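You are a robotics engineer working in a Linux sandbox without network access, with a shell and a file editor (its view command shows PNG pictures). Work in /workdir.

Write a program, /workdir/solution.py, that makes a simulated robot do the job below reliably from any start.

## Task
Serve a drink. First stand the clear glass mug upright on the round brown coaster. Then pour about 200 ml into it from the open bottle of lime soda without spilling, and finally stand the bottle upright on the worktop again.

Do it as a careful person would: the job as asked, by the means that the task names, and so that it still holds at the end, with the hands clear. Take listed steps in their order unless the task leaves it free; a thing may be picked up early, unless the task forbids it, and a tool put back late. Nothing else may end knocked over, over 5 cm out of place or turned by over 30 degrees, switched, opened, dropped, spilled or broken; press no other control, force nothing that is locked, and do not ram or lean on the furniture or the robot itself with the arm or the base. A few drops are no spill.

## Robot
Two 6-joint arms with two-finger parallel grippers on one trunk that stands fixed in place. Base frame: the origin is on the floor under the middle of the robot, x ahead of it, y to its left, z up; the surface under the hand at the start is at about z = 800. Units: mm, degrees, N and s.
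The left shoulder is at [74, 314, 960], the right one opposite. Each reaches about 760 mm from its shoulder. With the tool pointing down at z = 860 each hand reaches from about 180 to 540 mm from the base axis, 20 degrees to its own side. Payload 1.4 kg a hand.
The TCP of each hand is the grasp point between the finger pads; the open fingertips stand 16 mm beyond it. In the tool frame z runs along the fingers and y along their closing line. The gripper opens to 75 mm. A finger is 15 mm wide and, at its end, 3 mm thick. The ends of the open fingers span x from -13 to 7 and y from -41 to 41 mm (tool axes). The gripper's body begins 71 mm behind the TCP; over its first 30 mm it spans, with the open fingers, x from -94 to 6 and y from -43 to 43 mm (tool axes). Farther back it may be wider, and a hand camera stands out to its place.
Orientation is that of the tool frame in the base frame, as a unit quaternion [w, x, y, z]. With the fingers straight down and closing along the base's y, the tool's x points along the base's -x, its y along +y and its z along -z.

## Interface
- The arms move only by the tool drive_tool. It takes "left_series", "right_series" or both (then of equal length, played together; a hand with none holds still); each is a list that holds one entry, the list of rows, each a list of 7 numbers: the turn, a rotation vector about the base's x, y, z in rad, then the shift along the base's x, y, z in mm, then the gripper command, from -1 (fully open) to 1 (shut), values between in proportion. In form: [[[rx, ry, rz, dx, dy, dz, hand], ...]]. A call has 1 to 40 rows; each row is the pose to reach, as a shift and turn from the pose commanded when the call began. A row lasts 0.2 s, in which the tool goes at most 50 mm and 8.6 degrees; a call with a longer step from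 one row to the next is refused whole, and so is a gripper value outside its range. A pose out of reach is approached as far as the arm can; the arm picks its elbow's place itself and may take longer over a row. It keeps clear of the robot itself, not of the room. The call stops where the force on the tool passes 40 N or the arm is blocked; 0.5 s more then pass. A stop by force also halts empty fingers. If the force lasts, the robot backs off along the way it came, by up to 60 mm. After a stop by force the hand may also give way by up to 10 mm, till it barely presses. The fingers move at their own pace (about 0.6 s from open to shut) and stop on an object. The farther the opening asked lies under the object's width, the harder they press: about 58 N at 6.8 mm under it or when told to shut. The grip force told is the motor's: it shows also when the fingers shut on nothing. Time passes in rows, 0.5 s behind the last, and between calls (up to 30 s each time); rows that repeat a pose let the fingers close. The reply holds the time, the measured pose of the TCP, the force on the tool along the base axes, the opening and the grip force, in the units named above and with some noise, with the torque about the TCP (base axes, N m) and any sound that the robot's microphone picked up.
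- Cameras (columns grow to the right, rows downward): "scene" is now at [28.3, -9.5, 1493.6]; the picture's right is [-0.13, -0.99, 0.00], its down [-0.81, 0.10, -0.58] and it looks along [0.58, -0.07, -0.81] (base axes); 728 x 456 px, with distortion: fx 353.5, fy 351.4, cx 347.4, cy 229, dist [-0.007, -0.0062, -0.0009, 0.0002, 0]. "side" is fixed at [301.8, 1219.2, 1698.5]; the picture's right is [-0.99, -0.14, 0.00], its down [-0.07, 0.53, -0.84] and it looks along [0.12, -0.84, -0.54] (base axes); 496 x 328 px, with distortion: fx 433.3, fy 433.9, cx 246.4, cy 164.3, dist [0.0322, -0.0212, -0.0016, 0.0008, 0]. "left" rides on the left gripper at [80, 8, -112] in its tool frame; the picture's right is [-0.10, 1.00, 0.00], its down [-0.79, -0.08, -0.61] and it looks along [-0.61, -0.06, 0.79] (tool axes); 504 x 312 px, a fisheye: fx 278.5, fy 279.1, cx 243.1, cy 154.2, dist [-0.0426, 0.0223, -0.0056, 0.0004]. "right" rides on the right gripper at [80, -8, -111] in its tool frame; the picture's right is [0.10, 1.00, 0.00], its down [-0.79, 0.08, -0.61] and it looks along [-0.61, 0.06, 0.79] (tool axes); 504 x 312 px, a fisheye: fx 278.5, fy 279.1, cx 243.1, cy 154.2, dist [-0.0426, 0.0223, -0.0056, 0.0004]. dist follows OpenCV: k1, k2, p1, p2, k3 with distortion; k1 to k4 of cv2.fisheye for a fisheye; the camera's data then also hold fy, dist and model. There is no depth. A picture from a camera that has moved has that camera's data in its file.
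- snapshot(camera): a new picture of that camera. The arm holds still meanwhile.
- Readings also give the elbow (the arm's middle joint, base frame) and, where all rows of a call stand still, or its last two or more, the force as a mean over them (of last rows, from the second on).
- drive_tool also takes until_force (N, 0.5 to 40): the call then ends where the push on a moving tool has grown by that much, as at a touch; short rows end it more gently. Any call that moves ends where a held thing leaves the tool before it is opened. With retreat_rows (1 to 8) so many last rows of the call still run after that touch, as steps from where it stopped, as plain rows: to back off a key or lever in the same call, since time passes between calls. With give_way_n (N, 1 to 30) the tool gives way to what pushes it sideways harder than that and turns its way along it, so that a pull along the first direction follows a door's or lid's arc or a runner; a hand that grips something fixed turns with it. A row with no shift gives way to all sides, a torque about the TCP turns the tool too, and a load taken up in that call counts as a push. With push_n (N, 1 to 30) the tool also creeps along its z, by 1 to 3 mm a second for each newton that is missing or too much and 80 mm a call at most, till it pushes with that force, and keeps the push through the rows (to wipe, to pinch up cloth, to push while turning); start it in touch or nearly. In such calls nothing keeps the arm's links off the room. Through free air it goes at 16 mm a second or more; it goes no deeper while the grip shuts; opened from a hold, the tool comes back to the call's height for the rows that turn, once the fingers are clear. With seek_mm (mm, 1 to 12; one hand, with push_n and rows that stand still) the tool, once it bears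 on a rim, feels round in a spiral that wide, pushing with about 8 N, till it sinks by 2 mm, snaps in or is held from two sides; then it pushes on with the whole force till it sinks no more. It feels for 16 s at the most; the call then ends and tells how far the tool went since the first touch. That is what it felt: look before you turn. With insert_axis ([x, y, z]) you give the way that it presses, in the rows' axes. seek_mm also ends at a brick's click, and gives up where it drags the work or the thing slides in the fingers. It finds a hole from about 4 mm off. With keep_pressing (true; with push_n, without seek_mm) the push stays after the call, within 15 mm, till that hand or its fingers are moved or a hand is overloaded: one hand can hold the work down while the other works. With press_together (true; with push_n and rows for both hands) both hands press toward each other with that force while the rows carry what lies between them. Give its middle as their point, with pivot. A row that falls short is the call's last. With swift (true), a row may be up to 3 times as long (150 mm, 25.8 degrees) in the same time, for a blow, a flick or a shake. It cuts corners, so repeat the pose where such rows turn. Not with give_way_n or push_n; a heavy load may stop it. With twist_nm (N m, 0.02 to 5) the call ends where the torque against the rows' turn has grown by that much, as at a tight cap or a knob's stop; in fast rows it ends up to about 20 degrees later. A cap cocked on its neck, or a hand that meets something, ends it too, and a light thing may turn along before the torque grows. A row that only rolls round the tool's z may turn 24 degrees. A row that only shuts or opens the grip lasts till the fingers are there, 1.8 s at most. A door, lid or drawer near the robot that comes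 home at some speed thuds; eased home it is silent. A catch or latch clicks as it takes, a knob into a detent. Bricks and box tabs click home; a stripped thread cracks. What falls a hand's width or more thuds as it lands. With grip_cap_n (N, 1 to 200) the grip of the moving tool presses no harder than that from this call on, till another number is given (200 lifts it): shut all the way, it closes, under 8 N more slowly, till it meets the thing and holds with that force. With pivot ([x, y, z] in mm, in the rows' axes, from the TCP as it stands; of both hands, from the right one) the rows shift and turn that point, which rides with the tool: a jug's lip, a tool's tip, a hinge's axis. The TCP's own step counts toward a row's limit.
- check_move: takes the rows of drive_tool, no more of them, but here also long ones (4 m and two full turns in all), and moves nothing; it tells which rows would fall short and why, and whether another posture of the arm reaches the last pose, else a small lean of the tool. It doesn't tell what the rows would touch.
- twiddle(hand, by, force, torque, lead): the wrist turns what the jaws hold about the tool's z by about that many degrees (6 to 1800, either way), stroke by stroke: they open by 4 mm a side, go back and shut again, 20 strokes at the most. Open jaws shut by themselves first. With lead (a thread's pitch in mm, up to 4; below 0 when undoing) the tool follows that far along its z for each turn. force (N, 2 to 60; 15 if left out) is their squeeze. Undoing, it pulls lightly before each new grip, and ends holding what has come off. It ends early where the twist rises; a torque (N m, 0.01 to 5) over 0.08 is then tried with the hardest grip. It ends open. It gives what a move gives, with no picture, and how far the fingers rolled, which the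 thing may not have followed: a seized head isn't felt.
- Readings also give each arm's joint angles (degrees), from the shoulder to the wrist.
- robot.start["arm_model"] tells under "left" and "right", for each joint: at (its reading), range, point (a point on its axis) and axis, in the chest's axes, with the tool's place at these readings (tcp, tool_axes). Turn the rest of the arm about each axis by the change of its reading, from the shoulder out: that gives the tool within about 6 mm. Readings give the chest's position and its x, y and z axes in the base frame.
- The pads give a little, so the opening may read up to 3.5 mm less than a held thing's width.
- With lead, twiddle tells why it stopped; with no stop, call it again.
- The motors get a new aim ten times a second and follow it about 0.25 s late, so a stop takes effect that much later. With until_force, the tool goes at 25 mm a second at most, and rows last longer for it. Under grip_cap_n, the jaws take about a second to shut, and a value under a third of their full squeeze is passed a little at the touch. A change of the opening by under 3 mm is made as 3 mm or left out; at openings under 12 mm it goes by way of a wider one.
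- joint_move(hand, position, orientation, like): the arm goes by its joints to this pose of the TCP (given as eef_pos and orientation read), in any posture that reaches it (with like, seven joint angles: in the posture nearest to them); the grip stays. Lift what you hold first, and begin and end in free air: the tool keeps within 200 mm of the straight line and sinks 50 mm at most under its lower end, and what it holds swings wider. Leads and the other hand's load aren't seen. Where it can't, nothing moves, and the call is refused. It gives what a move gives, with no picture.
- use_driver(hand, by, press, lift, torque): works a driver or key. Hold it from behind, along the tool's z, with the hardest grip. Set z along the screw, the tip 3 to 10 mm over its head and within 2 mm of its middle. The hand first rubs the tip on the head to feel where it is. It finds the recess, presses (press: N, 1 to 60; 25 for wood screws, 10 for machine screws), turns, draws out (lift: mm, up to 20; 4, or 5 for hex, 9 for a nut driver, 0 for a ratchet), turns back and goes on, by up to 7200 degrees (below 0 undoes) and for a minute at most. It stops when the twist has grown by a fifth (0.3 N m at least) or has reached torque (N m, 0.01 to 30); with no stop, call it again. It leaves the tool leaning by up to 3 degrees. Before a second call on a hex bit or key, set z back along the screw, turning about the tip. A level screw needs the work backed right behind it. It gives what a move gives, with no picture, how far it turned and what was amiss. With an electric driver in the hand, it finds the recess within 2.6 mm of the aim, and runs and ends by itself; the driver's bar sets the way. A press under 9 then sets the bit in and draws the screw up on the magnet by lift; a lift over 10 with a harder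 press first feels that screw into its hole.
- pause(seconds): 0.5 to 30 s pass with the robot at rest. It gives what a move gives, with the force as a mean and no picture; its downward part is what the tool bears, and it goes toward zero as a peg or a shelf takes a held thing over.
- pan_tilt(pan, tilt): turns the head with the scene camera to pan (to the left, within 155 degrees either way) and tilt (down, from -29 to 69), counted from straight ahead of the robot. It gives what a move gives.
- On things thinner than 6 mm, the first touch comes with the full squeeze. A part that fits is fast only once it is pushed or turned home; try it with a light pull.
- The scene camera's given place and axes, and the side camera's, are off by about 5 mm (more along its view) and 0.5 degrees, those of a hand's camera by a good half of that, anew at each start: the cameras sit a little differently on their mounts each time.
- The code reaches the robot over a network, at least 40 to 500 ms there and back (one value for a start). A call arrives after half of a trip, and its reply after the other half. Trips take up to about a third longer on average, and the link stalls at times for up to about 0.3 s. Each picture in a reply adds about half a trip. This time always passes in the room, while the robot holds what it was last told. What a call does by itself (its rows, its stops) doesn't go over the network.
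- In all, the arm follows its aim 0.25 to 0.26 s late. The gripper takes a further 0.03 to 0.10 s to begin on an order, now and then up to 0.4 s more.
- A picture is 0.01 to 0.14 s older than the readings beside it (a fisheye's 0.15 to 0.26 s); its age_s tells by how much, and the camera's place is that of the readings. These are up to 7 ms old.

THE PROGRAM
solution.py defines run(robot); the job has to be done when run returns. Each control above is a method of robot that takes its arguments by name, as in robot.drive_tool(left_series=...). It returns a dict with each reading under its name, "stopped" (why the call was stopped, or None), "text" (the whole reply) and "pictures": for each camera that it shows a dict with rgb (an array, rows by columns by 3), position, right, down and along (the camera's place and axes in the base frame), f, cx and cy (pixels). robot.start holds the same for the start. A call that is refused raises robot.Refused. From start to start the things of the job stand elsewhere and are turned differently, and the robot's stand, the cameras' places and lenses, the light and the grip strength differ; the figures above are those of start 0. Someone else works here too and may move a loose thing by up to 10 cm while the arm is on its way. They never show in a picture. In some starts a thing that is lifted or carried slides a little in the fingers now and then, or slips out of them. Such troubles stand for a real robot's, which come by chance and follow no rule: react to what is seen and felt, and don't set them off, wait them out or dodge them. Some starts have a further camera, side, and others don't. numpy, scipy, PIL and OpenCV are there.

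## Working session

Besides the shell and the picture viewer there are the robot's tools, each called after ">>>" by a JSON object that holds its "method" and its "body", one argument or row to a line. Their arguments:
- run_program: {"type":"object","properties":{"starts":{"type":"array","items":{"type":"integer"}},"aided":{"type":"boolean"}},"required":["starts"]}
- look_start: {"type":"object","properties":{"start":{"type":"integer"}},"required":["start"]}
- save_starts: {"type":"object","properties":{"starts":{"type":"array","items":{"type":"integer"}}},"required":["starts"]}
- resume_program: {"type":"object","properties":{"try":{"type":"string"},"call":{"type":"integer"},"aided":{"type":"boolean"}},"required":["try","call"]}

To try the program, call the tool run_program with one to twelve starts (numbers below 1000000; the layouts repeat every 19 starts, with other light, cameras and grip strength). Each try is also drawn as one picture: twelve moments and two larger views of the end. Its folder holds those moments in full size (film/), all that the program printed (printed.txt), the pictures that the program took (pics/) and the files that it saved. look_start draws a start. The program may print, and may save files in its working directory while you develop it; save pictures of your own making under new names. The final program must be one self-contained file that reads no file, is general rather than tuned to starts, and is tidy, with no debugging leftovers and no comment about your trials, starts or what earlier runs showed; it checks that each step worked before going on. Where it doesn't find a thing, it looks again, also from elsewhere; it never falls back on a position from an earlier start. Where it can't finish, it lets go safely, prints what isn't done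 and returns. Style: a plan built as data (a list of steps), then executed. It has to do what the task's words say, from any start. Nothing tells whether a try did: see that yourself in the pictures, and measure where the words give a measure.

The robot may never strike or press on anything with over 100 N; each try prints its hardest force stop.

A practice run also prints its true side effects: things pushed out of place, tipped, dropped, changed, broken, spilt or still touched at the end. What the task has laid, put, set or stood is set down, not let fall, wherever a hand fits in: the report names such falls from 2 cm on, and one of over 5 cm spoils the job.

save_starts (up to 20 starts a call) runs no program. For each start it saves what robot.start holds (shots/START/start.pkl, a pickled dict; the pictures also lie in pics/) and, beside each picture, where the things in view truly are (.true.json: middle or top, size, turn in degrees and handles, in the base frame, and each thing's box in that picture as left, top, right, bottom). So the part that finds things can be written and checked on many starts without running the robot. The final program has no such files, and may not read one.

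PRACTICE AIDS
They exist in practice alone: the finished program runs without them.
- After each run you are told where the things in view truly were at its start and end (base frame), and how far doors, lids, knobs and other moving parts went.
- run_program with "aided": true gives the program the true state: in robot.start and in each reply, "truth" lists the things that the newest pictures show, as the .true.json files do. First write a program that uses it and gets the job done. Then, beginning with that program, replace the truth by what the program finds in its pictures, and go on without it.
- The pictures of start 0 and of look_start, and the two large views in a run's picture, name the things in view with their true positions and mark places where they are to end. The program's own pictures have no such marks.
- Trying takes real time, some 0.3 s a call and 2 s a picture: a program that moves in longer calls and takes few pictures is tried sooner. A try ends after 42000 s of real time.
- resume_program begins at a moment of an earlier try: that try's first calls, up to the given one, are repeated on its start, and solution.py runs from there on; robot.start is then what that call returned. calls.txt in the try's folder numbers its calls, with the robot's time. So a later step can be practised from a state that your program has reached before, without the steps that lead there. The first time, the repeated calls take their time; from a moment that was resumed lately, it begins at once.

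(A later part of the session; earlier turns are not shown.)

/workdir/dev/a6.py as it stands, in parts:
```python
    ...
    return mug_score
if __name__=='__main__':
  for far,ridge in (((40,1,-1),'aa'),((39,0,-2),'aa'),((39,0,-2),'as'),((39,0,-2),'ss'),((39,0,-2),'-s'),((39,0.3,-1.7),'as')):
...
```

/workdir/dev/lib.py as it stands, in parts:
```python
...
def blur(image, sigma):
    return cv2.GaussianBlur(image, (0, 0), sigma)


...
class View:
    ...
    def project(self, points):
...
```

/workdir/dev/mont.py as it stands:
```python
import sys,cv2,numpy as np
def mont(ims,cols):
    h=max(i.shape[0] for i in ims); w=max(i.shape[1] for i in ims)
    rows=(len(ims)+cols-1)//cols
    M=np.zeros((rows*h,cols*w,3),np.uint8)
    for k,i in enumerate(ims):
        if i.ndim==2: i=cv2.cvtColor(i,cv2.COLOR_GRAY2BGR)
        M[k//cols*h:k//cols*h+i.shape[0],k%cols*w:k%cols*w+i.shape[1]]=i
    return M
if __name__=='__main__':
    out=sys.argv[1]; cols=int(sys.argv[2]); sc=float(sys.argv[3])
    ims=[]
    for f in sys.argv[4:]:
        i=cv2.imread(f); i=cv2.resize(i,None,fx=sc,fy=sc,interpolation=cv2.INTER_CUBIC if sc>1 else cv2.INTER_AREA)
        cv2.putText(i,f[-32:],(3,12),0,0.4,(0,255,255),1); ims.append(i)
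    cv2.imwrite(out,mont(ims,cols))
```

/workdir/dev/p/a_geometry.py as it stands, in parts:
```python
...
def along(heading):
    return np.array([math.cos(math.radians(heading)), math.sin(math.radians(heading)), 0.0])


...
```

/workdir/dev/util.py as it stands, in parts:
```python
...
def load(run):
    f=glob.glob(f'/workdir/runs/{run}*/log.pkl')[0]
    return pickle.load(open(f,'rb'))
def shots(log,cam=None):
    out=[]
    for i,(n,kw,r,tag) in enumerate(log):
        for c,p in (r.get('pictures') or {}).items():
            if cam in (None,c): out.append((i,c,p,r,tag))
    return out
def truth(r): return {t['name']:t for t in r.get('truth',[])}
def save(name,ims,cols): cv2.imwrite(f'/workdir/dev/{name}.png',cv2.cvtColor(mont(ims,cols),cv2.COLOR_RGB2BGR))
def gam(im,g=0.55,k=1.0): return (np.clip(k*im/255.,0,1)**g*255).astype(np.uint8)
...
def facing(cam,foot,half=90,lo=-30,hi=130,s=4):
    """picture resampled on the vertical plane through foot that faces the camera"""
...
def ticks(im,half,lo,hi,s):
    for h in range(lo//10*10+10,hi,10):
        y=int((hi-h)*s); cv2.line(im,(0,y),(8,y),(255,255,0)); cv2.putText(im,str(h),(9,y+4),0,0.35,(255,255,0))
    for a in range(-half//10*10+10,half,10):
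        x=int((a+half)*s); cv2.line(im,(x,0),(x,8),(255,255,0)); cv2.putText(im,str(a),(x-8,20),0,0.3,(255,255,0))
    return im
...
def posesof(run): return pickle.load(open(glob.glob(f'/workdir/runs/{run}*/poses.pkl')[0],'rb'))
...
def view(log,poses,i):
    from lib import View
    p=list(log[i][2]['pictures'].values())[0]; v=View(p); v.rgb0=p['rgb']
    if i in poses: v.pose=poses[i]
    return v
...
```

>>> {"method": "run_program", "body": {
  "starts": [11,12,13,9,5,18],
  "aided": true
}}

```text
start 11: the program ran to its end; ended at 380 s after 272 calls; force stops 0; side effects: none; picture: runs/011_start11/film.png
truly, at the start (base frame, mm): glass mug middle [429.0, 281.0, 847.0], turned 103.0 degrees; coaster middle [619.0, 92.0, 803.0], turned -176.0 degrees; bottle of lime soda middle [429.0, -162.0, 907.0], turned 44.0 degrees; main worktop top [675.0, -50.0, 800.0], turned 0.0 degrees; top drawer middle [495.0, -330.0, 636.0], slid to 0.0 (shut 0.0, open 360.0); bottle cap middle [650.0, -220.0, 808.0], turned 0.0 degrees; grey and yellow cloth middle [757.0, -467.0, 825.0], its own corners [[746.0, -516.0, 804.0], [872.0, -457.0, 805.0], [827.0, -579.0, 805.0], [594.0, -474.0, 806.0]], 34% lying open; kitchen scale tare button middle [644.0, 385.0, 819.0], slid to -0.0 (shut 0.0, open 2.0); right burner cap middle [595.0, 855.0, 841.0], turned 0.0 degrees; right pan support middle [595.0, 855.0, 835.0], turned 0.0 degrees; kettle switch middle [798.0, -114.0, 838.0], turned to 0.0 degrees (shut 0.0, open 14.0)
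truly, at the end (base frame, mm): glass mug middle [627.0, 105.0, 853.0], turned 76.0 degrees; coaster middle [619.0, 92.0, 803.0], turned -176.0 degrees; bottle of lime soda middle [691.0, -40.0, 907.0], turned 47.0 degrees; main worktop top [675.0, -50.0, 800.0], turned 0.0 degrees; kitchen scale tare button middle [644.0, 385.0, 819.0], slid to -0.0 (shut 0.0, open 2.0); bottle cap middle [650.0, -220.0, 808.0], turned 0.0 degrees
truly, parts that move: top drawer slides from 0 (shut) to 360 (open) mm: 0 at the start, 0 to 0 on the way, 0 at the end; kitchen scale tare button slides from 0 (shut) to 2 (open) mm: -0 at the start, -0 to -0 on the way, -0 at the end; kettle switch turns from 0 (shut) to 14 (open) degrees: 0 at the start, 0 to 0 on the way, 0 at the end; electric kettle lid turns from 0 (shut) to 82 (open) degrees: -0 at the start, -0 to -0 on the way, -0 at the end; dial turns from 0 (shut) to 355 (open) degrees: 0 at the start, 0 to 0 on the way, 0 at the end
Trouble in the step 'pour': the check after it failed
Done: the mug stands on the coaster with about 257 ml in it.

start 12: the program ran to its end; ended at 321 s after 198 calls; force stops 0; side effects: none; picture: runs/011_start12/film.png
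truly, at the start (base frame, mm): glass mug middle [587.0, 87.0, 847.0], turned -42.0 degrees; coaster middle [357.0, -25.0, 803.0], turned 10.0 degrees; bottle of lime soda middle [494.0, -68.0, 907.0], turned -14.0 degrees; main worktop top [625.0, -50.0, 800.0], turned 0.0 degrees; kitchen scale tare button middle [594.0, 385.0, 819.0], slid to -0.0 (shut 0.0, open 2.0); bottle cap middle [600.0, -220.0, 808.0], turned 0.0 degrees; top drawer middle [445.0, -330.0, 636.0], slid to 0.0 (shut 0.0, open 360.0); kitchen scale middle [680.0, 440.0, 809.0], turned -90.0 degrees; grey and yellow cloth middle [707.0, -467.0, 825.0], its own corners [[696.0, -516.0, 804.0], [822.0, -457.0, 805.0], [777.0, -579.0, 805.0], [544.0, -474.0, 806.0]], 34% lying open; kettle switch middle [748.0, -114.0, 838.0], turned to 0.0 degrees (shut 0.0, open 14.0); teaspoon middle [800.0, 230.0, 807.0], turned 84.0 degrees
truly, at the end (base frame, mm): glass mug middle [359.0, -44.0, 853.0], turned -72.0 degrees; coaster middle [357.0, -26.0, 803.0], turned 10.0 degrees; bottle of lime soda middle [455.0, -146.0, 907.0], turned -63.0 degrees; main worktop top [625.0, -50.0, 800.0], turned 0.0 degrees; bottle cap middle [600.0, -220.0, 808.0], turned 0.0 degrees; kitchen scale tare button middle [594.0, 385.0, 819.0], slid to -0.0 (shut 0.0, open 2.0)
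truly, parts that move: kitchen scale tare button slides from 0 (shut) to 2 (open) mm: -0 at the start, -0 to -0 on the way, -0 at the end; top drawer slides from 0 (shut) to 360 (open) mm: 0 at the start, 0 to 0 on the way, 0 at the end; kettle switch turns from 0 (shut) to 14 (open) degrees: 0 at the start, 0 to 0 on the way, 0 at the end; electric kettle lid turns from 0 (shut) to 82 (open) degrees: -0 at the start, -0 to -0 on the way, -0 at the end; dial turns from 0 (shut) to 355 (open) degrees: 0 at the start, 0 to 0 on the way, 0 at the end
Trouble in the step 'look at the mug on the coaster': the check after it failed
Trouble in the step 'look at the mug on the coaster': the check after it failed
Trouble in the step 'look at the mug on the coaster': the check after it failed
Trouble in the step 'aim the bottle': the bottle cannot be seen
Done: the mug stands on the coaster with about 202 ml in it.

start 13: the program ran to its end; ended at 166 s after 116 calls; force stops 0; side effects: none; picture: runs/011_start13/film.png
truly, at the start (base frame, mm): glass mug middle [418.0, 145.0, 847.0], turned -41.0 degrees; coaster middle [438.0, -111.0, 803.0], turned -180.0 degrees; bottle of lime soda middle [399.0, -274.0, 907.0], turned 91.0 degrees; main worktop top [625.0, -100.0, 800.0], turned 0.0 degrees; bottle cap middle [600.0, -270.0, 808.0], turned 0.0 degrees; kitchen scale tare button middle [594.0, 335.0, 819.0], slid to -0.0 (shut 0.0, open 2.0); top drawer middle [445.0, -380.0, 636.0], slid to 0.0 (shut 0.0, open 360.0); kettle switch middle [748.0, -164.0, 838.0], turned to 0.0 degrees (shut 0.0, open 14.0); kitchen scale middle [680.0, 390.0, 809.0], turned -90.0 degrees; grey and yellow cloth middle [707.0, -517.0, 825.0], its own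 corners [[696.0, -566.0, 804.0], [822.0, -507.0, 805.0], [777.0, -629.0, 805.0], [544.0, -524.0, 806.0]], 34% lying open; kettle middle [843.0, -192.0, 914.0], turned -120.0 degrees; kettle base middle [859.0, -164.0, 811.0], turned -120.0 degrees; electric kettle lid middle [858.0, -168.0, 1015.0], turned to -0.0 degrees (shut 0.0, open 82.0); teaspoon middle [800.0, 180.0, 807.0], turned 84.0 degrees
truly, at the end (base frame, mm): glass mug middle [447.0, -132.0, 853.0], turned -73.0 degrees; coaster middle [438.0, -111.0, 803.0], turned -180.0 degrees; bottle of lime soda middle [398.0, -274.0, 907.0], turned 89.0 degrees; main worktop top [625.0, -100.0, 800.0], turned 0.0 degrees; bottle cap middle [600.0, -270.0, 808.0], turned 0.0 degrees; kitchen scale tare button middle [594.0, 335.0, 819.0], slid to -0.0 (shut 0.0, open 2.0); top drawer middle [445.0, -380.0, 636.0], slid to 0.0 (shut 0.0, open 360.0)
truly, parts that move: kitchen scale tare button slides from 0 (shut) to 2 (open) mm: -0 at the start, -0 to -0 on the way, -0 at the end; top drawer slides from 0 (shut) to 360 (open) mm: 0 at the start, 0 to 0 on the way, 0 at the end; kettle switch turns from 0 (shut) to 14 (open) degrees: 0 at the start, 0 to 0 on the way, 0 at the end; electric kettle lid turns from 0 (shut) to 82 (open) degrees: -0 at the start, -0 to -0 on the way, -0 at the end
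Done: the mug stands on the coaster with about 193 ml in it.

start 9: the program ran to its end; ended at 177 s after 119 calls; force stops 0; side effects: none; picture: runs/011_start9/film.png
truly, at the start (base frame, mm): glass mug middle [513.0, 64.0, 847.0], turned 12.0 degrees; coaster middle [584.0, -102.0, 803.0], turned 36.0 degrees; bottle of lime soda middle [462.0, -286.0, 907.0], turned -138.0 degrees; main worktop top [675.0, -100.0, 800.0], turned 0.0 degrees; kitchen scale tare button middle [644.0, 335.0, 819.0], slid to -0.0 (shut 0.0, open 2.0); top drawer middle [495.0, -380.0, 636.0], slid to 0.0 (shut 0.0, open 360.0); kitchen scale middle [730.0, 390.0, 809.0], turned -90.0 degrees; bottle cap middle [650.0, -270.0, 808.0], turned 0.0 degrees
truly, at the end (base frame, mm): glass mug middle [610.0, -100.0, 853.0], turned -2.0 degrees; coaster middle [584.0, -102.0, 803.0], turned 36.0 degrees; bottle of lime soda middle [467.0, -285.0, 907.0], turned -137.0 degrees; main worktop top [675.0, -100.0, 800.0], turned 0.0 degrees; bottle cap middle [650.0, -270.0, 808.0], turned 0.0 degrees; kitchen scale tare button middle [644.0, 335.0, 819.0], slid to -0.0 (shut 0.0, open 2.0)
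truly, parts that move: kitchen scale tare button slides from 0 (shut) to 2 (open) mm: -0 at the start, -0 to -0 on the way, -0 at the end; top drawer slides from 0 (shut) to 360 (open) mm: 0 at the start, 0 to 0 on the way, 0 at the end; kettle switch turns from 0 (shut) to 14 (open) degrees: 0 at the start, 0 to 0 on the way, 0 at the end; electric kettle lid turns from 0 (shut) to 82 (open) degrees: -0 at the start, -0 to -0 on the way, -0 at the end; dial turns from 0 (shut) to 355 (open) degrees: 0 at the start, 0 to 0 on the way, 0 at the end
Done: the mug stands on the coaster with about 196 ml in it.

start 5: the program ran to its end; ended at 194 s after 126 calls; force stops 0; side effects: none; picture: runs/011_start5/film.png
truly, at the start (base frame, mm): glass mug middle [509.0, 224.0, 847.0], turned -156.0 degrees; coaster middle [561.0, 75.0, 803.0], turned 157.0 degrees; bottle of lime soda middle [541.0, -146.0, 907.0], turned 54.0 degrees; main worktop top [675.0, 0.0, 800.0], turned 0.0 degrees; top drawer middle [495.0, -280.0, 636.0], slid to 0.0 (shut 0.0, open 360.0); bottle cap middle [650.0, -170.0, 808.0], turned 0.0 degrees; grey and yellow cloth middle [757.0, -417.0, 825.0], its own corners [[746.0, -466.0, 804.0], [872.0, -407.0, 805.0], [827.0, -529.0, 805.0], [594.0, -424.0, 806.0]], 34% lying open; kitchen scale middle [730.0, 490.0, 809.0], turned -90.0 degrees
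truly, at the end (base frame, mm): glass mug middle [544.0, 68.0, 853.0], turned -172.0 degrees; coaster middle [561.0, 75.0, 803.0], turned 157.0 degrees; bottle of lime soda middle [560.0, -146.0, 907.0], turned 59.0 degrees; main worktop top [675.0, 0.0, 800.0], turned 0.0 degrees; kitchen scale tare button middle [644.0, 435.0, 819.0], slid to -0.0 (shut 0.0, open 2.0); bottle cap middle [650.0, -170.0, 808.0], turned 0.0 degrees
truly, parts that move: top drawer slides from 0 (shut) to 360 (open) mm: 0 at the start, 0 to 0 on the way, 0 at the end; kitchen scale tare button slides from 0 (shut) to 2 (open) mm: -0 at the start, -0 to -0 on the way, -0 at the end; kettle switch turns from 0 (shut) to 14 (open) degrees: 0 at the start, 0 to 0 on the way, 0 at the end; electric kettle lid turns from 0 (shut) to 82 (open) degrees: -0 at the start, -0 to -0 on the way, -0 at the end; dial turns from 0 (shut) to 355 (open) degrees: 0 at the start, 0 to 0 on the way, 0 at the end
Done: the mug stands on the coaster with about 248 ml in it.

start 18: the program ran to its end; ended at 153 s after 112 calls; force stops 0; side effects: none; picture: runs/011_start18/film.png
truly, at the start (base frame, mm): glass mug middle [617.0, 160.0, 847.0], turned -102.0 degrees; coaster middle [530.0, -45.0, 803.0], turned 66.0 degrees; bottle of lime soda middle [565.0, -176.0, 907.0], turned 119.0 degrees; main worktop top [675.0, -100.0, 800.0], turned 0.0 degrees; kitchen scale tare button middle [644.0, 335.0, 819.0], slid to -0.0 (shut 0.0, open 2.0); bottle cap middle [650.0, -270.0, 808.0], turned 0.0 degrees; top drawer middle [495.0, -380.0, 636.0], slid to 0.0 (shut 0.0, open 360.0); kitchen scale middle [730.0, 390.0, 809.0], turned -90.0 degrees; grey and yellow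 cloth middle [757.0, -517.0, 825.0], its own corners [[746.0, -566.0, 804.0], [872.0, -507.0, 805.0], [827.0, -629.0, 805.0], [594.0, -524.0, 806.0]], 34% lying open; kettle switch middle [798.0, -164.0, 838.0], turned to 0.0 degrees (shut 0.0, open 14.0)
truly, at the end (base frame, mm): glass mug middle [524.0, -63.0, 853.0], turned -128.0 degrees; coaster middle [530.0, -45.0, 803.0], turned 66.0 degrees; bottle of lime soda middle [575.0, -164.0, 907.0], turned 112.0 degrees; main worktop top [675.0, -100.0, 800.0], turned 0.0 degrees; bottle cap middle [650.0, -270.0, 808.0], turned 0.0 degrees; kitchen scale tare button middle [644.0, 335.0, 819.0], slid to -0.0 (shut 0.0, open 2.0)
truly, parts that move: kitchen scale tare button slides from 0 (shut) to 2 (open) mm: -0 at the start, -0 to -0 on the way, -0 at the end; top drawer slides from 0 (shut) to 360 (open) mm: 0 at the start, 0 to 0 on the way, 0 at the end; kettle switch turns from 0 (shut) to 14 (open) degrees: 0 at the start, 0 to 0 on the way, 0 at the end; dial turns from 0 (shut) to 355 (open) degrees: 0 at the start, 0 to 0 on the way, 0 at the end; electric kettle lid turns from 0 (shut) to 82 (open) degrees: -0 at the start, -0 to -0 on the way, -0 at the end
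Done: the mug stands on the coaster with about 196 ml in it.
```

```bash
cd /workdir/dev; for s in 11 5; do echo "--- $s"; grep L1 /workdir/runs/011_start$s/notes.txt | awk '/== aim/{p=1} p' | grep -v "pour plan" | cut -c1-130 | paste -sd'|' | sed 's/ L1 / /g; s/  */ /g' | fold -w 4000 | head -c 5200; echo; done
```

```text
--- 11
 59 102 == aim the bottle| 64 105 mug off [-2.4 5.8 0.0] 0.52| 64 105 bottle off [-14.7 -3.3 -2.4] [-5.0 -3.1 0.8] [4.0 2.5 0.0] 0.56| 67 108 mug off [-2.6 1.5 0.0] 0.47| 67 108 bottle off [3.1 -0.1 -1.0] [0.6 -1.3 -0.8] [-0.5 -1.2 -0.0] 0.58| 67 108 == pour| 74 118 tilt 67.00 served 0.00| 76 120 level 21.00 full 0.20| 76 120 tilt 70.00 served 46.81| 78 122 level 21.50 full 0.20| 78 122 tilt 72.00 served 48.62| 80 124 level 22.00 full 0.20| 80 124 tilt 74.00 served 50.44| 82 126 level 22.50 full 0.29| 82 126 tilt 76.00 served 52.26| 84 128 level 29.00 full 0.44| 84 128 tilt 78.00 served 76.62| 86 130 level 35.50 full 0.54| 86 130 tilt 80.00 served 102.12| 88 132 level 44.00 full 0.53| 88 132 tilt 82.00 served 136.98| 90 133 level 50.00 full 0.56| 90 133 tilt 83.32 served 162.05| 92 135 level 56.50 full 0.56| 92 135 tilt 84.03 served 189.27| 94 137 level 56.50 full 0.57| 94 137 tilt 60.00 served 189.27| 96 141 level 56.00 full 0.55| 96 141 tilt 60.00 served 187.18| 98 144 level 53.00 full 0.35| 98 144 tilt 60.00 served 174.61|100 148 level 53.00 full 0.34|100 148 tilt 60.00 served 174.61|102 152 level 53.00 full 0.39|102 152 tilt 83.83 served 174.61|104 153 level 52.50 full 0.34|104 153 tilt 84.62 served 172.52|106 155 level 55.00 full 0.35|106 155 tilt 85.52 served 182.99|108 156 level 52.50 full 0.32|108 156 tilt 85.85 served 172.52|110 157 level 56.00 full 0.33|110 157 tilt 86.91 served 187.18|112 160 level 56.50 full 0.32|112 160 tilt 60.00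 served 189.27|114 163 level 54.00 full 0.32|114 163 tilt 60.00 served 178.80|116 167 level 54.50 full 0.34|116 167 tilt 60.00 served 180.89|118 171 level 56.50 full 0.32|118 171 tilt 86.50 served 189.27|120 173 level 56.00 full 0.33|120 173 tilt 60.00 served 187.18|122 177 level 55.00 full 0.35|122 177 tilt 60.00 served 182.99|124 180 level 54.50 full 0.34|124 180 tilt 60.00 served 180.89|126 184 level 54.50 full 0.35|126 184 tilt 60.00 served 180.89|126 184 TROUBLE pour the check after it failed|126 184 == let go|132 201 == draw the hands clear|136 213 == clear the view|136 213 == find the mug, the coaster and the bottle|138 214 coaster [626.5 99.3 800.0] 0.65|138 214 bottle [697.8 -31.8 800.0] 0.48|138 214 mug [739.6 289.7 800.0] 0.45 [633.3 95.6 806.0] 0.79|139 217 == look at the mug on the coaster|141 222 align 0.67 8096 True|141 222 left twist [1.1 0.3 -5.8] shift [4.0 10.9 -2.5]|141 222 coaster [627.8 96.0 800.0] 0.50|141 222 mug [688.1 81.8 800.0] 0.39 [632.0 90.0 806.0] 0.77|141 222 == reach for the bottle|144 229 align 0.61 8613 True|144 229 right twist [-0.2 3.6 1.3] shift [10.7 8.6 -12.7]|144 229 bottle [699.1 -30.7 800.0] 0.84|146 233 bottle seen off [-5.0 -2.9 2.5] [-0.5 -0.4] 0.82|149 236 bottle seen off [-0.4 1.1 1.2] [-0.8 -0.5] 0.78|152 238 bottle seen off [0.8 -1.9 -0.1] [-0.7 -0.2] 0.79|152 238 == pick up the bottle|160 250 gap 58.60|164 254 == bring the bottle to the mug|167 262 == aim the bottle|171 265 mug off [-0.4 2.0 0.0] 0.78|171 265 bottle off [-10.5 -5.7 -0.4] [-5.2 -6.0 1.9] [2.5 1.0 0.0] 0.55|175 269 mug off [-1.4 1.6 0.0] 0.75|175 269 bottle off [0.5 -1.0 -0.8] [0.2 -0.6 -1.4] [-0.3 0.2 -0.0] 0.49|181 275 mug off [1.3 -1.4 0.0] 0.74|181 275 bottle off [3.5 -0.0 -1.7] [1.2 -1.3 -1.3] [-0.4 -1.2 -0.0] 0.54|181 275 == pour|186 282 level 54.00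 full 0.36|186 282 tilt 64.60 served 178.80|188 284 level 54.00 full 0.37|188 284 tilt 65.30 served 178.80|190 286 level 54.00 full 0.35|190 286 tilt 65.96 served 178.80|192 287 level 54.00 full 0.36|192 287 tilt 66.62 served 178.80|194 288 level 54.50 full 0.37|194 288 tilt 67.29 served 180.89|196 290 level 54.00 full 0.37|196 290 tilt 67.84 served 178.80|198 291 level 54.00 full 0.35|198 291 tilt 68.55 served 178.80|200 292 level 54.00 full 0.36|200 292 tilt 69.21 served 178.80|202 294 level 54.00 full 0.38|202 294 tilt 69.87 served 178.80|204 295 level 54.00 full 0.37|204 295 tilt 70.53 served 178.80|206 297 level 54.00 full 0.38|206 297 tilt 71.20 served 178.80|208 298 level 54.50 full 0.38|208 298 tilt 71.86 served 18
0.89|210 300 level 54.50 full 0.39|210 300 tilt 72.42 served 180.89|212 301 level 54.50 full 0.40|212 301 tilt 73.01 served 180.89|214 302 level 54.00 full 0.37|214 302 tilt 73.61 served 178.80|216 304 level 54.00 full 0.37|216 304 tilt 74.31 served 178.80|218 305 level 54.00 full 0.35|218 305 tilt 74.98 served 178.80|220 306 level 54.00 full 0.37|220 306 tilt 75.64 served 178.80|222 308 level 54.00 full 0.35|222 308 tilt 76.30 served 178.80|224 309 level 54.00 full 0.37|224 309 tilt 76.96 served 178.80|226 310 level 54.00 full 0.36|226 310 tilt 77.63 served 178.80|228 312 level 54.50 full 0.38|228 312 tilt 78.29 served 180.89|230 313 level 54.50 full 0.36|230 313 tilt 78.85 served 180.89|232 314 level 54.50 full 0.36|232 314 tilt 79.44 served 180.89|234 316 level 54.00 full 0.37|234 316 tilt 80.04 served 178.80|236 317 level 72.00 full 0.39|236 317 tilt 80.74 served 254.42|238 319 level 53.50 full 0.33|238 319 tilt 60.00 served 176.70|240 323 level 54.50 full 0.35|240 323 tilt 60.00 served 180.89|242 326 level 54.50 full 0.33|242 326 tilt 80.34 served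 180.89|244 328 level 71.00 full 0.35|244 328 tilt 80.94 served 250.20|246 330 level 54.00 full 0.33|246 330 tilt 60.00 served 178.
--- 5
 59 96 == aim the bottle| 62 97 mug off [0.6 -1.8 0.0] 0.65| 62 97 bottle off [-6.6 -4.0 -4.7] [4.7 -0.8 -4.2] [4.2 3.5 0.0] 0.56| 62 97 == pour| 66 103 tilt 67.00 served 0.00| 68 105 tilt 70.00 served 0.00| 70 107 level 22.00 full 0.20| 70 107 tilt 73.00 served 50.44| 72 109 level 25.50 full 0.20| 72 109 tilt 75.00 served 63.35| 74 111 level 27.00 full 0.20| 74 111 tilt 77.00 served 68.99| 76 113 level 25.00 full 0.48| 76 113 tilt 79.00 served 61.48| 78 115 level 32.00 full 0.58| 78 115 tilt 81.00 served 88.27| 80 117 level 41.50 full 0.62| 80 117 tilt 83.00 served 126.56| 82 119 level 48.50 full 0.61| 82 119 tilt 84.58 served 155.78| 84 120 level 54.50 full 0.60| 84 120 tilt 85.41 served 180.89| 86 122 level 54.00 full 0.58| 86 122 tilt 60.00 served 178.80| 88 126 level 54.00 full 0.59| 88 126 tilt 60.00 served 178.80| 90 130 level 52.50 full 0.37| 90 130 tilt 85.07 served 172.52| 92 131 level 52.50 full 0.36| 92 131 tilt 86.05 served 172.52| 94 133 level 52.50 full 0.34| 94 133 tilt 86.91 served 172.52| 96 134 level 52.50 full 0.35| 96 134 tilt 87.77 served 172.52| 98 136 level 60.00 full 0.35| 98 136 tilt 88.63 served 203.95|100 138 level 58.00 full 0.31|100 138 tilt 60.00 served 195.56|102 142 level 54.50 full 0.34|102 142 tilt 60.00 served 180.89|104 146 level 54.50 full 0.33|104 146 tilt 60.00 served 180.89|106 150 level 71.50 full 0.32|106 150 tilt 88.22 served 252.31|108 152 level 70.50 full 0.32|108 152 tilt 60.00 served 248.10|110 156 level 55.00 full 0.32|110 156 tilt 60.00 served 182.99|112 160 level 70.50 full 0.34|112 160 tilt 60.00 served 248.10|112 160 == stand the bottle on the worktop|122 181 stands [22.1 -0.9 0.0] 0.72|122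 181 == look at the mug again|123 181 coaster [560.9 74.5 800.0] 0.50|123 181 mug [547.5 -3.6 800.0] 0.43 [557.6 77.3 806.0] 0.67|123 181 == draw the hands clear
```

```bash
cd /workdir/dev; grep L1 /workdir/runs/011_start12/notes.txt | grep -v "pour plan\|level\|align" | cut -c1-140 | sed 's/ L1 / /; s/  */ /g' | head -120
```

```text
 1 0 == clear the view
 5 8 == find the mug, the coaster and the bottle
 7 9 coaster [362.7 -16.6 800.0] 0.81
 7 9 bottle [502.4 -61.1 800.0] 0.39
 7 9 mug [582.9 109.4 800.0] 0.73 [399.9 -30.4 806.0] 0.29
 8 12 == reach for the mug
 11 17 left twist [-2.4 0.3 5.3] shift [7.9 15.4 0.4]
 11 17 mug [584.9 105.9 800.0] 0.64
 13 20 left twist [-1.9 -0.0 5.5] shift [8.7 15.8 -4.0]
 13 20 mug [585.4 108.9 800.0] 0.74
 13 20 handle 288.00 (np.float64(156.0), np.float32(0.27008265)) (np.float64(288.0), np.float32(0.38866484))
 15 23 last look [0.2 2.1 -0.6] 0.58
 15 23 == pick up the mug
 19 30 gap 6.90
 21 34 == stand the mug on the coaster
 23 40 left twist [-2.5 0.3 5.5] shift [8.9 14.4 -4.3]
 24 40 coaster [362.0 -16.4 800.0] 0.63
 33 55 == look at the mug on the coaster
 35 57 left twist [-2.5 -0.1 5.6] shift [11.6 14.5 -4.5]
 35 57 coaster [364.3 -18.6 800.0] 0.50
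 35 57 mug [388.2 -55.9 800.0] 0.47 [370.7 -34.8 806.0] 0.64
 35 57 TROUBLE look at the mug on the coaster the check after it failed
 35 57 == let go
 35 57 == draw the hands clear
 37 64 == clear the view
 37 64 == find the mug, the coaster and the bottle
 39 65 coaster [361.9 -16.6 800.0] 0.69
 39 65 bottle [502.3 -61.1 800.0] 0.40
 39 65 mug [693.7 294.0 800.0] 0.47 [367.7 -29.6 806.0] 0.66
 40 67 == look at the mug on the coaster
 42 72 left twist [-2.6 -0.1 5.6] shift [10.3 15.0 -4.7]
 42 72 coaster [363.7 -17.6 800.0] 0.50
 42 72 mug [426.3 -151.2 800.0] 0.41 [369.4 -34.2 806.0] 0.64
 42 72 TROUBLE look at the mug on the coaster the check after it failed
 42 72 == let go
 42 72 == draw the hands clear
 44 78 == clear the view
 44 78 == find the mug, the coaster and the bottle
 46 79 coaster [361.8 -16.5 800.0] 0.68
 46 79 bottle [502.4 -61.1 800.0] 0.40
 46 79 mug [693.8 293.9 800.0] 0.49 [369.7 -29.2 806.0] 0.71
 47 82 == look at the mug on the coaster
 49 86 left twist [-2.6 -0.1 5.6] shift [10.8 15.2 -5.2]
 49 86 coaster [365.0 -18.6 800.0] 0.51
 49 86 mug [386.3 -53.1 800.0] 0.51 [368.8 -33.3 806.0] 0.63
 49 86 TROUBLE look at the mug on the coaster the check after it failed
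 49 86 == let go
 49 86 == draw the hands clear
 51 93 == clear the view
 51 93 == find the mug, the coaster and the bottle
 53 94 coaster [361.9 -16.5 800.0] 0.68
 53 94 bottle [502.4 -61.1 800.0] 0.40
 53 94 mug [693.8 294.1 800.0] 0.48 [369.8 -29.4 806.0] 0.70
 54 96 == reach for the mug
 57 103 left twist [-2.8 0.1 5.5] shift [10.4 13.5 -1.2]
 57 103 mug [412.3 -37.0 800.0] 0.45 [368.7 -32.0 806.0] 0.76
 59 105 left twist [-2.8 -0.1 5.5] shift [10.4 14.4 -5.0]
 59 105 mug [379.6 -69.5 800.0] 0.41 [369.8 -32.8 806.0] 0.66
 59 105 handle 96.00 (np.float64(96.0), np.float32(0.74948573)) (np.float64(42.0), np.float32(0.5935074))
 61 108 last look [2.3 0.6 -2.6] 0.49
 61 108 == pick up the mug
 64 114 gap 5.50
 66 117 == stand the mug on the coaster
 68 118 left twist [-3.0 0.1 5.7] shift [9.5 11.1 -6.6]
 69 118 coaster [361.9 -18.5 800.0] 0.39
 77 132 == look at the mug on the coaster
 79 134 left twist [-2.4 0.0 5.7] shift [10.5 13.8 -5.0]
 79 134 coaster [365.3 -18.9 800.0] 0.47
 79 134 mug [410.6 -109.2 800.0] 0.40 [362.2 -24.3 806.0] 0.67
 79 134 == reach for the bottle
 82 142 right twist [0.8 -1.4 -0.4] shift [5.3 -0.2 3.4]
 82 142 bottle [499.5 -54.4 800.0] 0.74
 84 146 bottle seen off [0.6 -9.1 4.1] [0.4 -1.0] 0.83
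 86 148 bottle seen off [1.3 1.2 0.4] [0.5 -0.8] 0.73
 89 150 bottle seen off [1.2 -1.8 -0.2] [0.7 -2.1] 0.72
 89 150 == pick up the bottle
 93 156 gap 58.00
 97 160 == bring the bottle to the mug
100 173 == aim the bottle
105 176 mug off [0.1 5.9 0.0] 0.52
105 176 bottle off [-1.4 3.5 -3.2] [-8.7 -7.3 2.7] [-2.8 -6.0 0.0] 0.25
105 176 TROUBLE aim the bottle the bottle cannot be seen
105 176 == let go
111 193 == draw the hands clear
115 204 == clear the view
115 204 == find the mug, the coaster and the bottle
117 205 coaster [361.8 -17.3 800.0] 0.64
117 205 bottle [457.4 -136.6 800.0] 0.36
117 205 mug [563.6 -172.2 800.0] 0.51 [361.4 -16.8 806.0] 0.61
118 208 == look at the mug on the coaster
120 212 left twist [-2.4 0.1 5.6] shift [12.2 15.7 -3.9]
120 212 coaster [365.2 -18.0 800.0] 0.49
120 212 mug [379.5 -52.5 800.0] 0.49 [365.0 -20.0 806.0] 0.65
120 212 == reach for the bottle
123 220 right twist [0.6 -1.8 -0.5] shift [3.9 0.3 2.6]
123 220 bottle [457.4 -132.4 800.0] 0.77
125 223 bottle seen off [-0.1 -5.6 2.2] [-0.1 -0.7] 0.84
127 225 bottle seen off [-0.3 -0.2 1.3] [-0.3 -1.4] 0.77
129 226 bottle seen off [0.0 0.2 0.1] [-0.4 -1.2] 0.77
129 226 == pick up the bottle
134 233 gap 58.70
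137 236 == bring the bottle to the mug
140 245 == aim the bottle
144 247 mug off [-1.8 2.8 0.0] 0.52
144 247 bottle off [0.5 -1.9 2.2] [4.7 -3.2 5.6] [2.3 -1.2 0.0] 0.45
148 250 mug off [0.1 -0.2 0.0] 0.51
148 250 bottle off [0.4 -0.9 -0.4] [0.2 -0.5 -1.0] [-0.2 0.3 -0.0] 0.41
148 250 == pour
153 256 tilt 67.00 served 0.00
155 258 tilt 70.00 served 0.00
157 260 tilt 73.00 served 0.00
159 261 tilt 76.00 served 0.00
161 263 tilt 79.00 served 34.37
163 265 tilt 81.00 served 50.44
165 266 tilt 83.00 served 72.79
167 268 tilt 85.00 served 118.31
169 269 tilt 86.70 served 151.60
171 270 tilt 87.59 served 178.80
173 272 tilt 60.00 served 178.80
175 276 tilt 60.00 served 178.80
```

```bash
cd /workdir/dev; cat > v3.py <<'EOF'
from util import *; from lib import *
import re
def mugfoot(run,i):
    """the program's mug place at log index i, rebuilt from the notes"""
    foot=None
    for l in open(glob.glob(f'/workdir/runs/{run}*/notes.txt')[0]):
        if int(l.split()[0])>i: break
        vs=[np.array([float(x) for x in m.split()]) for m in re.findall(r'\[([-\d\. ]+)\]',l)]
        if ' mug off ' in l: foot=foot+vs[0]
        elif ' L1 mug ' in l: foot=vs[-1]
    return foot
def pourshots(run):
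    log=load(run); P=posesof(run); return log,P,[s[0] for s in shots(log,'left') if s[4]=='pour']
if __name__=='__main__':
    ims=[]; ds=[]
    for run,idx in eval(sys.argv[1]):
        log,P,S=pourshots(run); ref=view(log,P,S[0])
        for i in idx:
            foot=mugfoot(run,i); v=view(log,P,i); v.rgb=v.rgb0; t=truth(log[i][2]).get('bottle of lime soda',{}).get('tilt')
            im,to=facing(v,foot,48,-20,150,2); im=ticks(gam(im,0.7),48,-20,150,2); cv2.putText(im,f'{run[4:]} {i} {t}',(30,335),0,0.45,(255,255,0)); ims.append(im)
            d=blur(v.light-ref.light,0.7); v.rgb=np.clip(100+300*d,0,255).astype(np.uint8)[...,None].repeat(3,2)
            im,to=facing(v,foot,48,-20,110,2); ds.append(ticks(im,48,-20,110,2))
    n=int(sys.argv[2]); rows=[]
    for k in range(0,len(ims),n):
        r=np.vstack([np.hstack(ims[k:k+n]),np.hstack(ds[k:k+n])]); rows.append(np.pad(r,((0,0),(0,192*n-r.shape[1]),(0,0))))
    cv2.imwrite('m1.png',np.vstack(rows)[...,::-1])
EOF
python v3.py "[('011_start5',[69,73,83,87,95,97,103,111]),('011_start11',[75,79,91,99,109,115,233,235])]" 8
python - <<'EOF'
from v3 import *
for run in ('011_start5','011_start11'):
    log,P,S=pourshots(run); print([(i,truth(log[i][2])['bottle of lime soda']['tilt']) for i in S[:30]])
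EOF
```

```text
[(63, 64), (65, 67), (67, 70), (69, 73), (71, 75), (73, 77), (75, 79), (77, 81), (79, 83), (81, 85), (83, 86), (85, 57), (87, 57), (89, 81), (91, 82), (93, 83), (95, 84), (97, 85), (99, 57), (101, 57), (103, 57), (105, 84), (107, 57), (109, 57), (111, 57)]
[(71, 65), (73, 68), (75, 71), (77, 73), (79, 74), (81, 77), (83, 78), (85, 81), (87, 82), (89, 84), (91, 85), (93, 58), (95, 58), (97, 58), (99, 58), (101, 81), (103, 81), (105, 82), (107, 83), (109, 84), (111, 58), (113, 58), (115, 58), (117, 83), (119, 58), (121, 58), (123, 58), (125, 58), (185, 67), (187, 67)]
```

View /workdir/dev/m1.png

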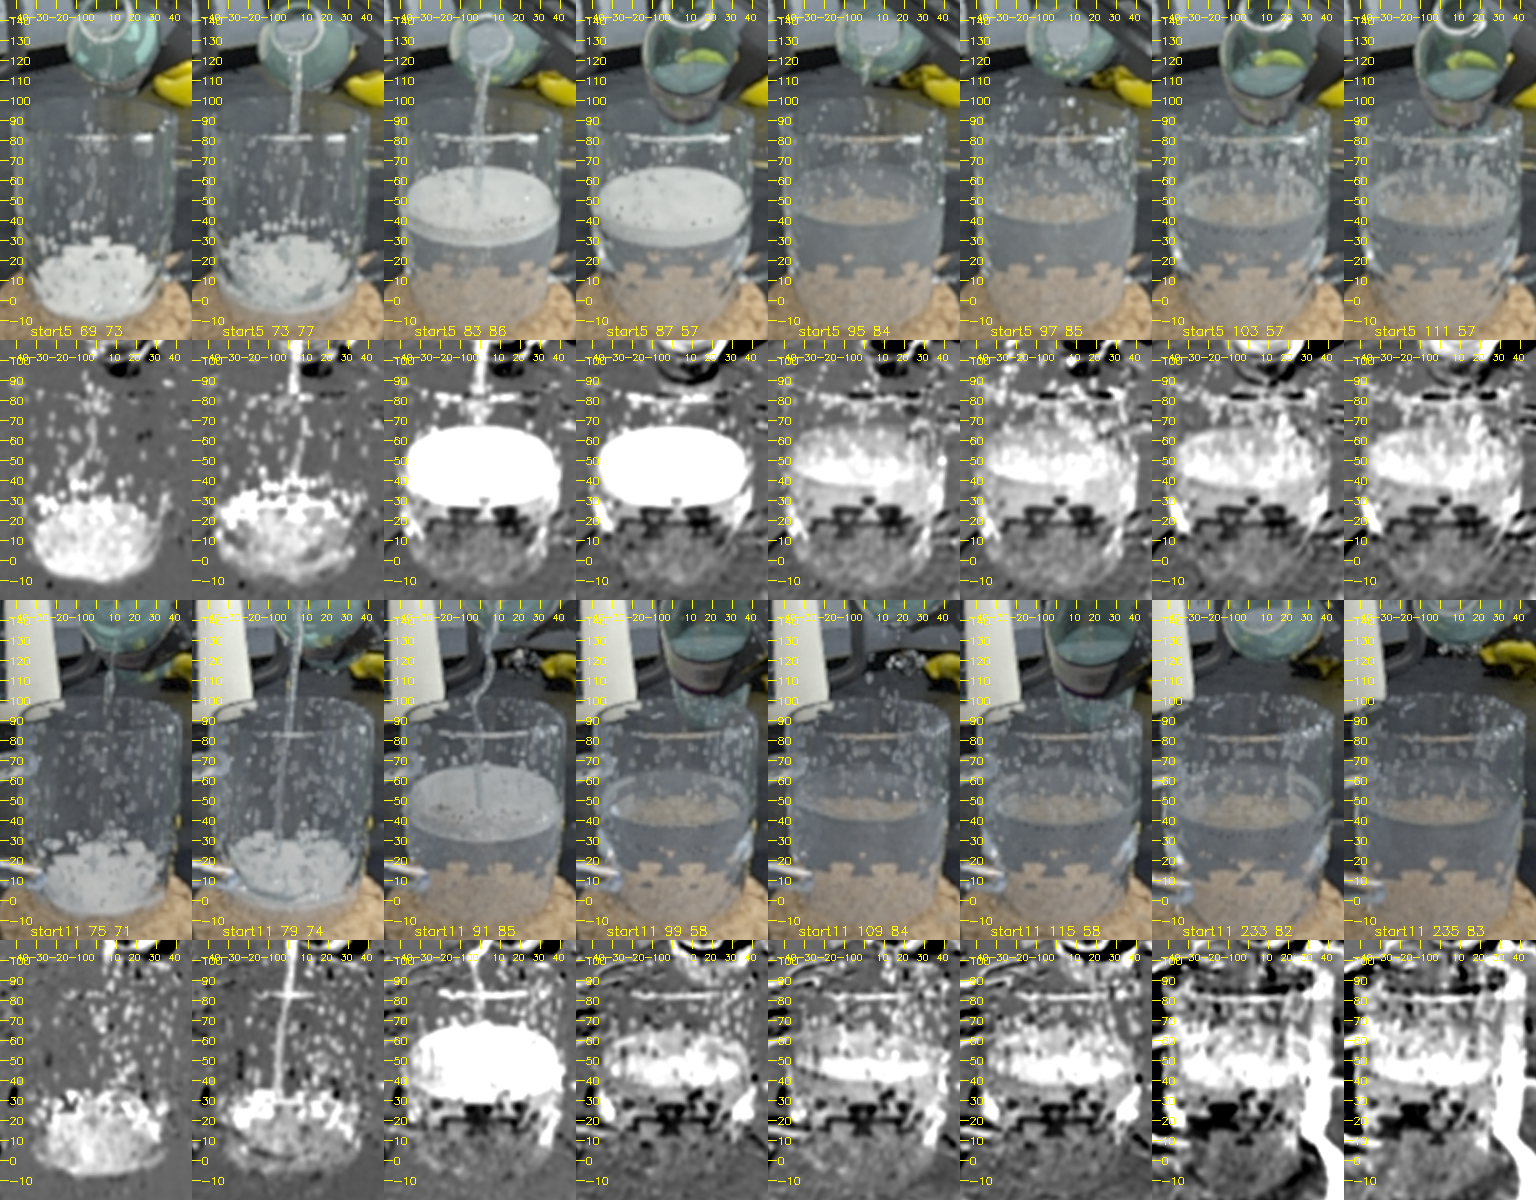

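```bash
cd /workdir/dev; for s in 12 13 9 18; do echo "--- $s"; grep L1 /workdir/runs/011_start$s/notes.txt | grep "level\|served\|bottle off\|stands\|pour plan" | sed 's/^ *[0-9]* *\([0-9]*\) L1 //; s/level /L/; s/full /f/; s/tilt /t/; s/served /=/; s/\.00//g; s/\(pour plan [0-9]*\).*/\1/' | paste -sd' '; done; python - <<'EOF'
from v3 import *
log=load('011_start12'); P=posesof('011_start12'); ims=[]
for i,c,p,r,tag in shots(log):
    if tag=='aim the bottle' and i<145:
        v=view(log,P,i); t=truth(r)['bottle of lime soda']; print(i,t['centre'],t['tilt'],t['yaw'])
        if v.fisheye: ims.append(big(gam(v.rgb0[::-1,::-1],0.7)[20:280,140:400],1.45))
        else:
            c=v.project(np.array([380,-50,920.])).astype(int); ims.append(big(gam(v.rgb0,0.7)[c[1]-65:c[1]+65,c[0]-65:c[0]+65],2.9))
save('m1',ims,4)
for run in ('011_start12','011_start9','011_start11','011_start13','011_start5','011_start18'):
    log=load(run); out=[]
    co=np.array(truth(log[0][2])['coaster']['centre'])
    for i,(n,kw,r,tag) in enumerate(log[:40]):
        t=truth(r).get('glass mug')
        if tag.startswith('stand the mug') and n=='drive_tool': out.append('%d:%s%s'%(i,(np.array(t['centre'])-19.5*along(t['yaw'])-co-[0,0,50]).round().astype(int),t['tilt']))
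    print(run,' '.join(out))
EOF
```

```text
--- 12
pour plan 70 bottle off [-1.4 3.5 -3.2] [-8.7 -7.3 2.7] [-2.8 -6.0 0.0] 0.25 pour plan 70 bottle off [0.5 -1.9 2.2] [4.7 -3.2 5.6] [2.3 -1.2 0.0] 0.45 pour plan 70 bottle off [0.4 -0.9 -0.4] [0.2 -0.5 -1.0] [-0.2 0.3 -0.0] 0.41 pour plan 70 t67 =0 t70 =0 t73 =0 t76 =0 L17.50 f0.20 t79 =34.37 L22 f0.20 t81 =50.44 L28 f0.64 t83 =72.79 L39.50 f0.73 t85 =118.31 L47.50 f0.77 t86.70 =151.60 L54 f0.75 t87.59 =178.80 L54 f0.71 t60 =178.80 L54 f0.75 t60 =178.80 L54.50 f0.39 t87.25 =180.89 L55.50 f0.39 t87.81 =185.08 L57 f0.40 t88.20 =191.37 L59 f0.35 t60 =199.76 L59.50 f0.37 t60 =201.85 stands [6.4 -4.0 0.0] 0.75
--- 13
pour plan 70 bottle off [-3.7 -4.0 2.0] [1.9 -5.5 4.9] [2.9 -0.4 -0.0] 0.60 pour plan 70 bottle off [2.9 -4.6 -1.9] [1.5 -9.7 3.5] [0.6 -3.5 0.0] 0.47 pour plan 70 bottle off [-0.5 2.3 0.4] [-1.3 3.2 -1.0] [-0.6 0.6 -0.0] 0.44 pour plan 70 t67 =0 t70 =0 t73 =0 t76 =0 t79 =0 L19.50 f0.20 t82 =41.44 L19.50 f0.20 t84 =41.44 L30 f0.70 t86 =80.48 L41.50 f0.72 t88 =126.56 L49.50 f0.71 t89.43 =159.96 L54.50 f0.71 t90.06 =180.89 L58 f0.67 t90.36 =195.56 L57.50 f0.68 t60 =193.47 L57.50 f0.68 t60 =193.47 stands [-0.5 -2.2 0.0] 0.75
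--- 9
pour plan 65 bottle off [-3.9 4.1 -9.3] [0.6 7.1 -12.5] [0.9 2.7 -0.0] 0.51 pour plan 65 bottle off [0.3 1.5 -0.1] [0.3 2.1 -0.8] [-0.2 0.4 -0.0] 0.49 pour plan 65 t67 =0 t70 =0 L19 f0.20 t73 =39.66 L21 f0.20 t75 =46.81 L21.50 f0.20 t77 =48.62 L25.50 f0.65 t79 =63.35 L32 f0.79 t81 =88.27 L40.50 f0.74 t83 =122.42 L47.50 f0.72 t84.78 =151.60 L53.50 f0.68 t85.75 =176.70 L60 f0.70 t86.05 =203.95 L60 f0.67 t60 =203.95 L59.50 f0.67 t60 =201.85 L55.50 f0.37 t60 =185.08 L55.50 f0.39 t60 =185.08 L56 f0.39 t85.52 =187.18 L57.50 f0.38 t85.88 =193.47 L59 f0.40 t60 =199.76 L58 f0.36 t60 =195.56 L58 f0.35 t60 =195.56 stands [5.7 2.1 0.0] 0.84
--- 18
pour plan 70 bottle off [-1.9 -4.5 -0.3] [0.5 -4.0 -0.3] [1.0 0.5 0.0] 0.55 pour plan 70 bottle off [-0.8 -1.2 -0.8] [-0.3 -1.6 -0.3] [0.3 -0.2 -0.0] 0.48 pour plan 70 t67 =0 t70 =0 t73 =0 L18 f0.20 t76 =36.13 L19.50 f0.20 t78 =41.44 L22 f0.20 t80 =50.44 L21 f0.20 t82 =46.81 L20.50 f0.20 t84 =45.01 L24.50 f0.69 t86 =59.62 L34.50 f0.73 t88 =98.13 L43.50 f0.72 t90 =134.89 L51 f0.75 t91.35 =166.24 L55 f0.74 t91.81 =182.99 L58.50 f0.74 t92.11 =197.66 L58 f0.73 t60 =195.56 L58 f0.69 t60 =195.56 stands [12.0 10.5 0.0] 0.77
103 [411.0, -135.0, 911.0] 42 -5.0
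104 [411.0, -135.0, 911.0] 42 -5.0
142 [410.0, -126.0, 923.0] 49 -37.0
143 [410.0, -126.0, 923.0] 49 -37.0
011_start12 21:[ 2 -7  8]2 24:[ 4 -7  7]1 25:[ 0 -5  3]2 26:[ 0 -5  2]2 27:[  6 -11   1]1 28:[  5 -10   0]2 29:[  4 -10   0]0 30:[  4 -10   0]0 31:[  4 -10   0]0 32:[  4 -10   0]0
011_start9 20:[ 3  5 27]2 23:[ 3  3 23]2 24:[ 3  6 17]1 25:[6 3 2]2 26:[6 3 1]1 27:[7 3 0]0 28:[7 3 0]0 29:[7 3 0]0 30:[7 3 0]0
011_start11 23:[ 0  4 23]1 26:[ 3 -9 22]3 27:[ 1 -4 12]2 28:[ 2 -5 22]2 29:[ 2 -5  1]2 30:[ 1 -5  1]2 31:[ 3 -6  0]0 32:[ 3 -6  0]0 33:[ 3 -6  0]0 34:[ 3 -6  0]0
011_start13 23:[ 5  6 20]1 26:[ 0 -7 26]1 27:[ 5 -3 25]1 28:[ 4 -2 19]1 29:[ 3 -2  0]1 30:[ 3 -2  0]1 31:[ 3 -2  0]0 32:[ 3 -2  0]0 33:[ 3 -2  0]0 34:[ 3 -2  0]0
011_start5 20:[ 0 -7 27]3 23:[ 2 -4 26]2 24:[-3 -4 19]2 25:[-2 -4 21]2 26:[ 1 -5  0]2 27:[ 1 -5  0]2 28:[ 2 -4  0]0 29:[ 2 -4  0]0 30:[ 2 -4  0]0 31:[ 2 -4  0]0
011_start18 21:[ 8  3 26]3 24:[ 8 -8 17]2 25:[ 5 -4 14]1 26:[ 7 -6  1]2 27:[ 5 -3  0]1 28:[ 6 -3  0]0 29:[ 6 -3  0]0 30:[ 6 -3  0]0 31:[ 6 -3  0]0
```

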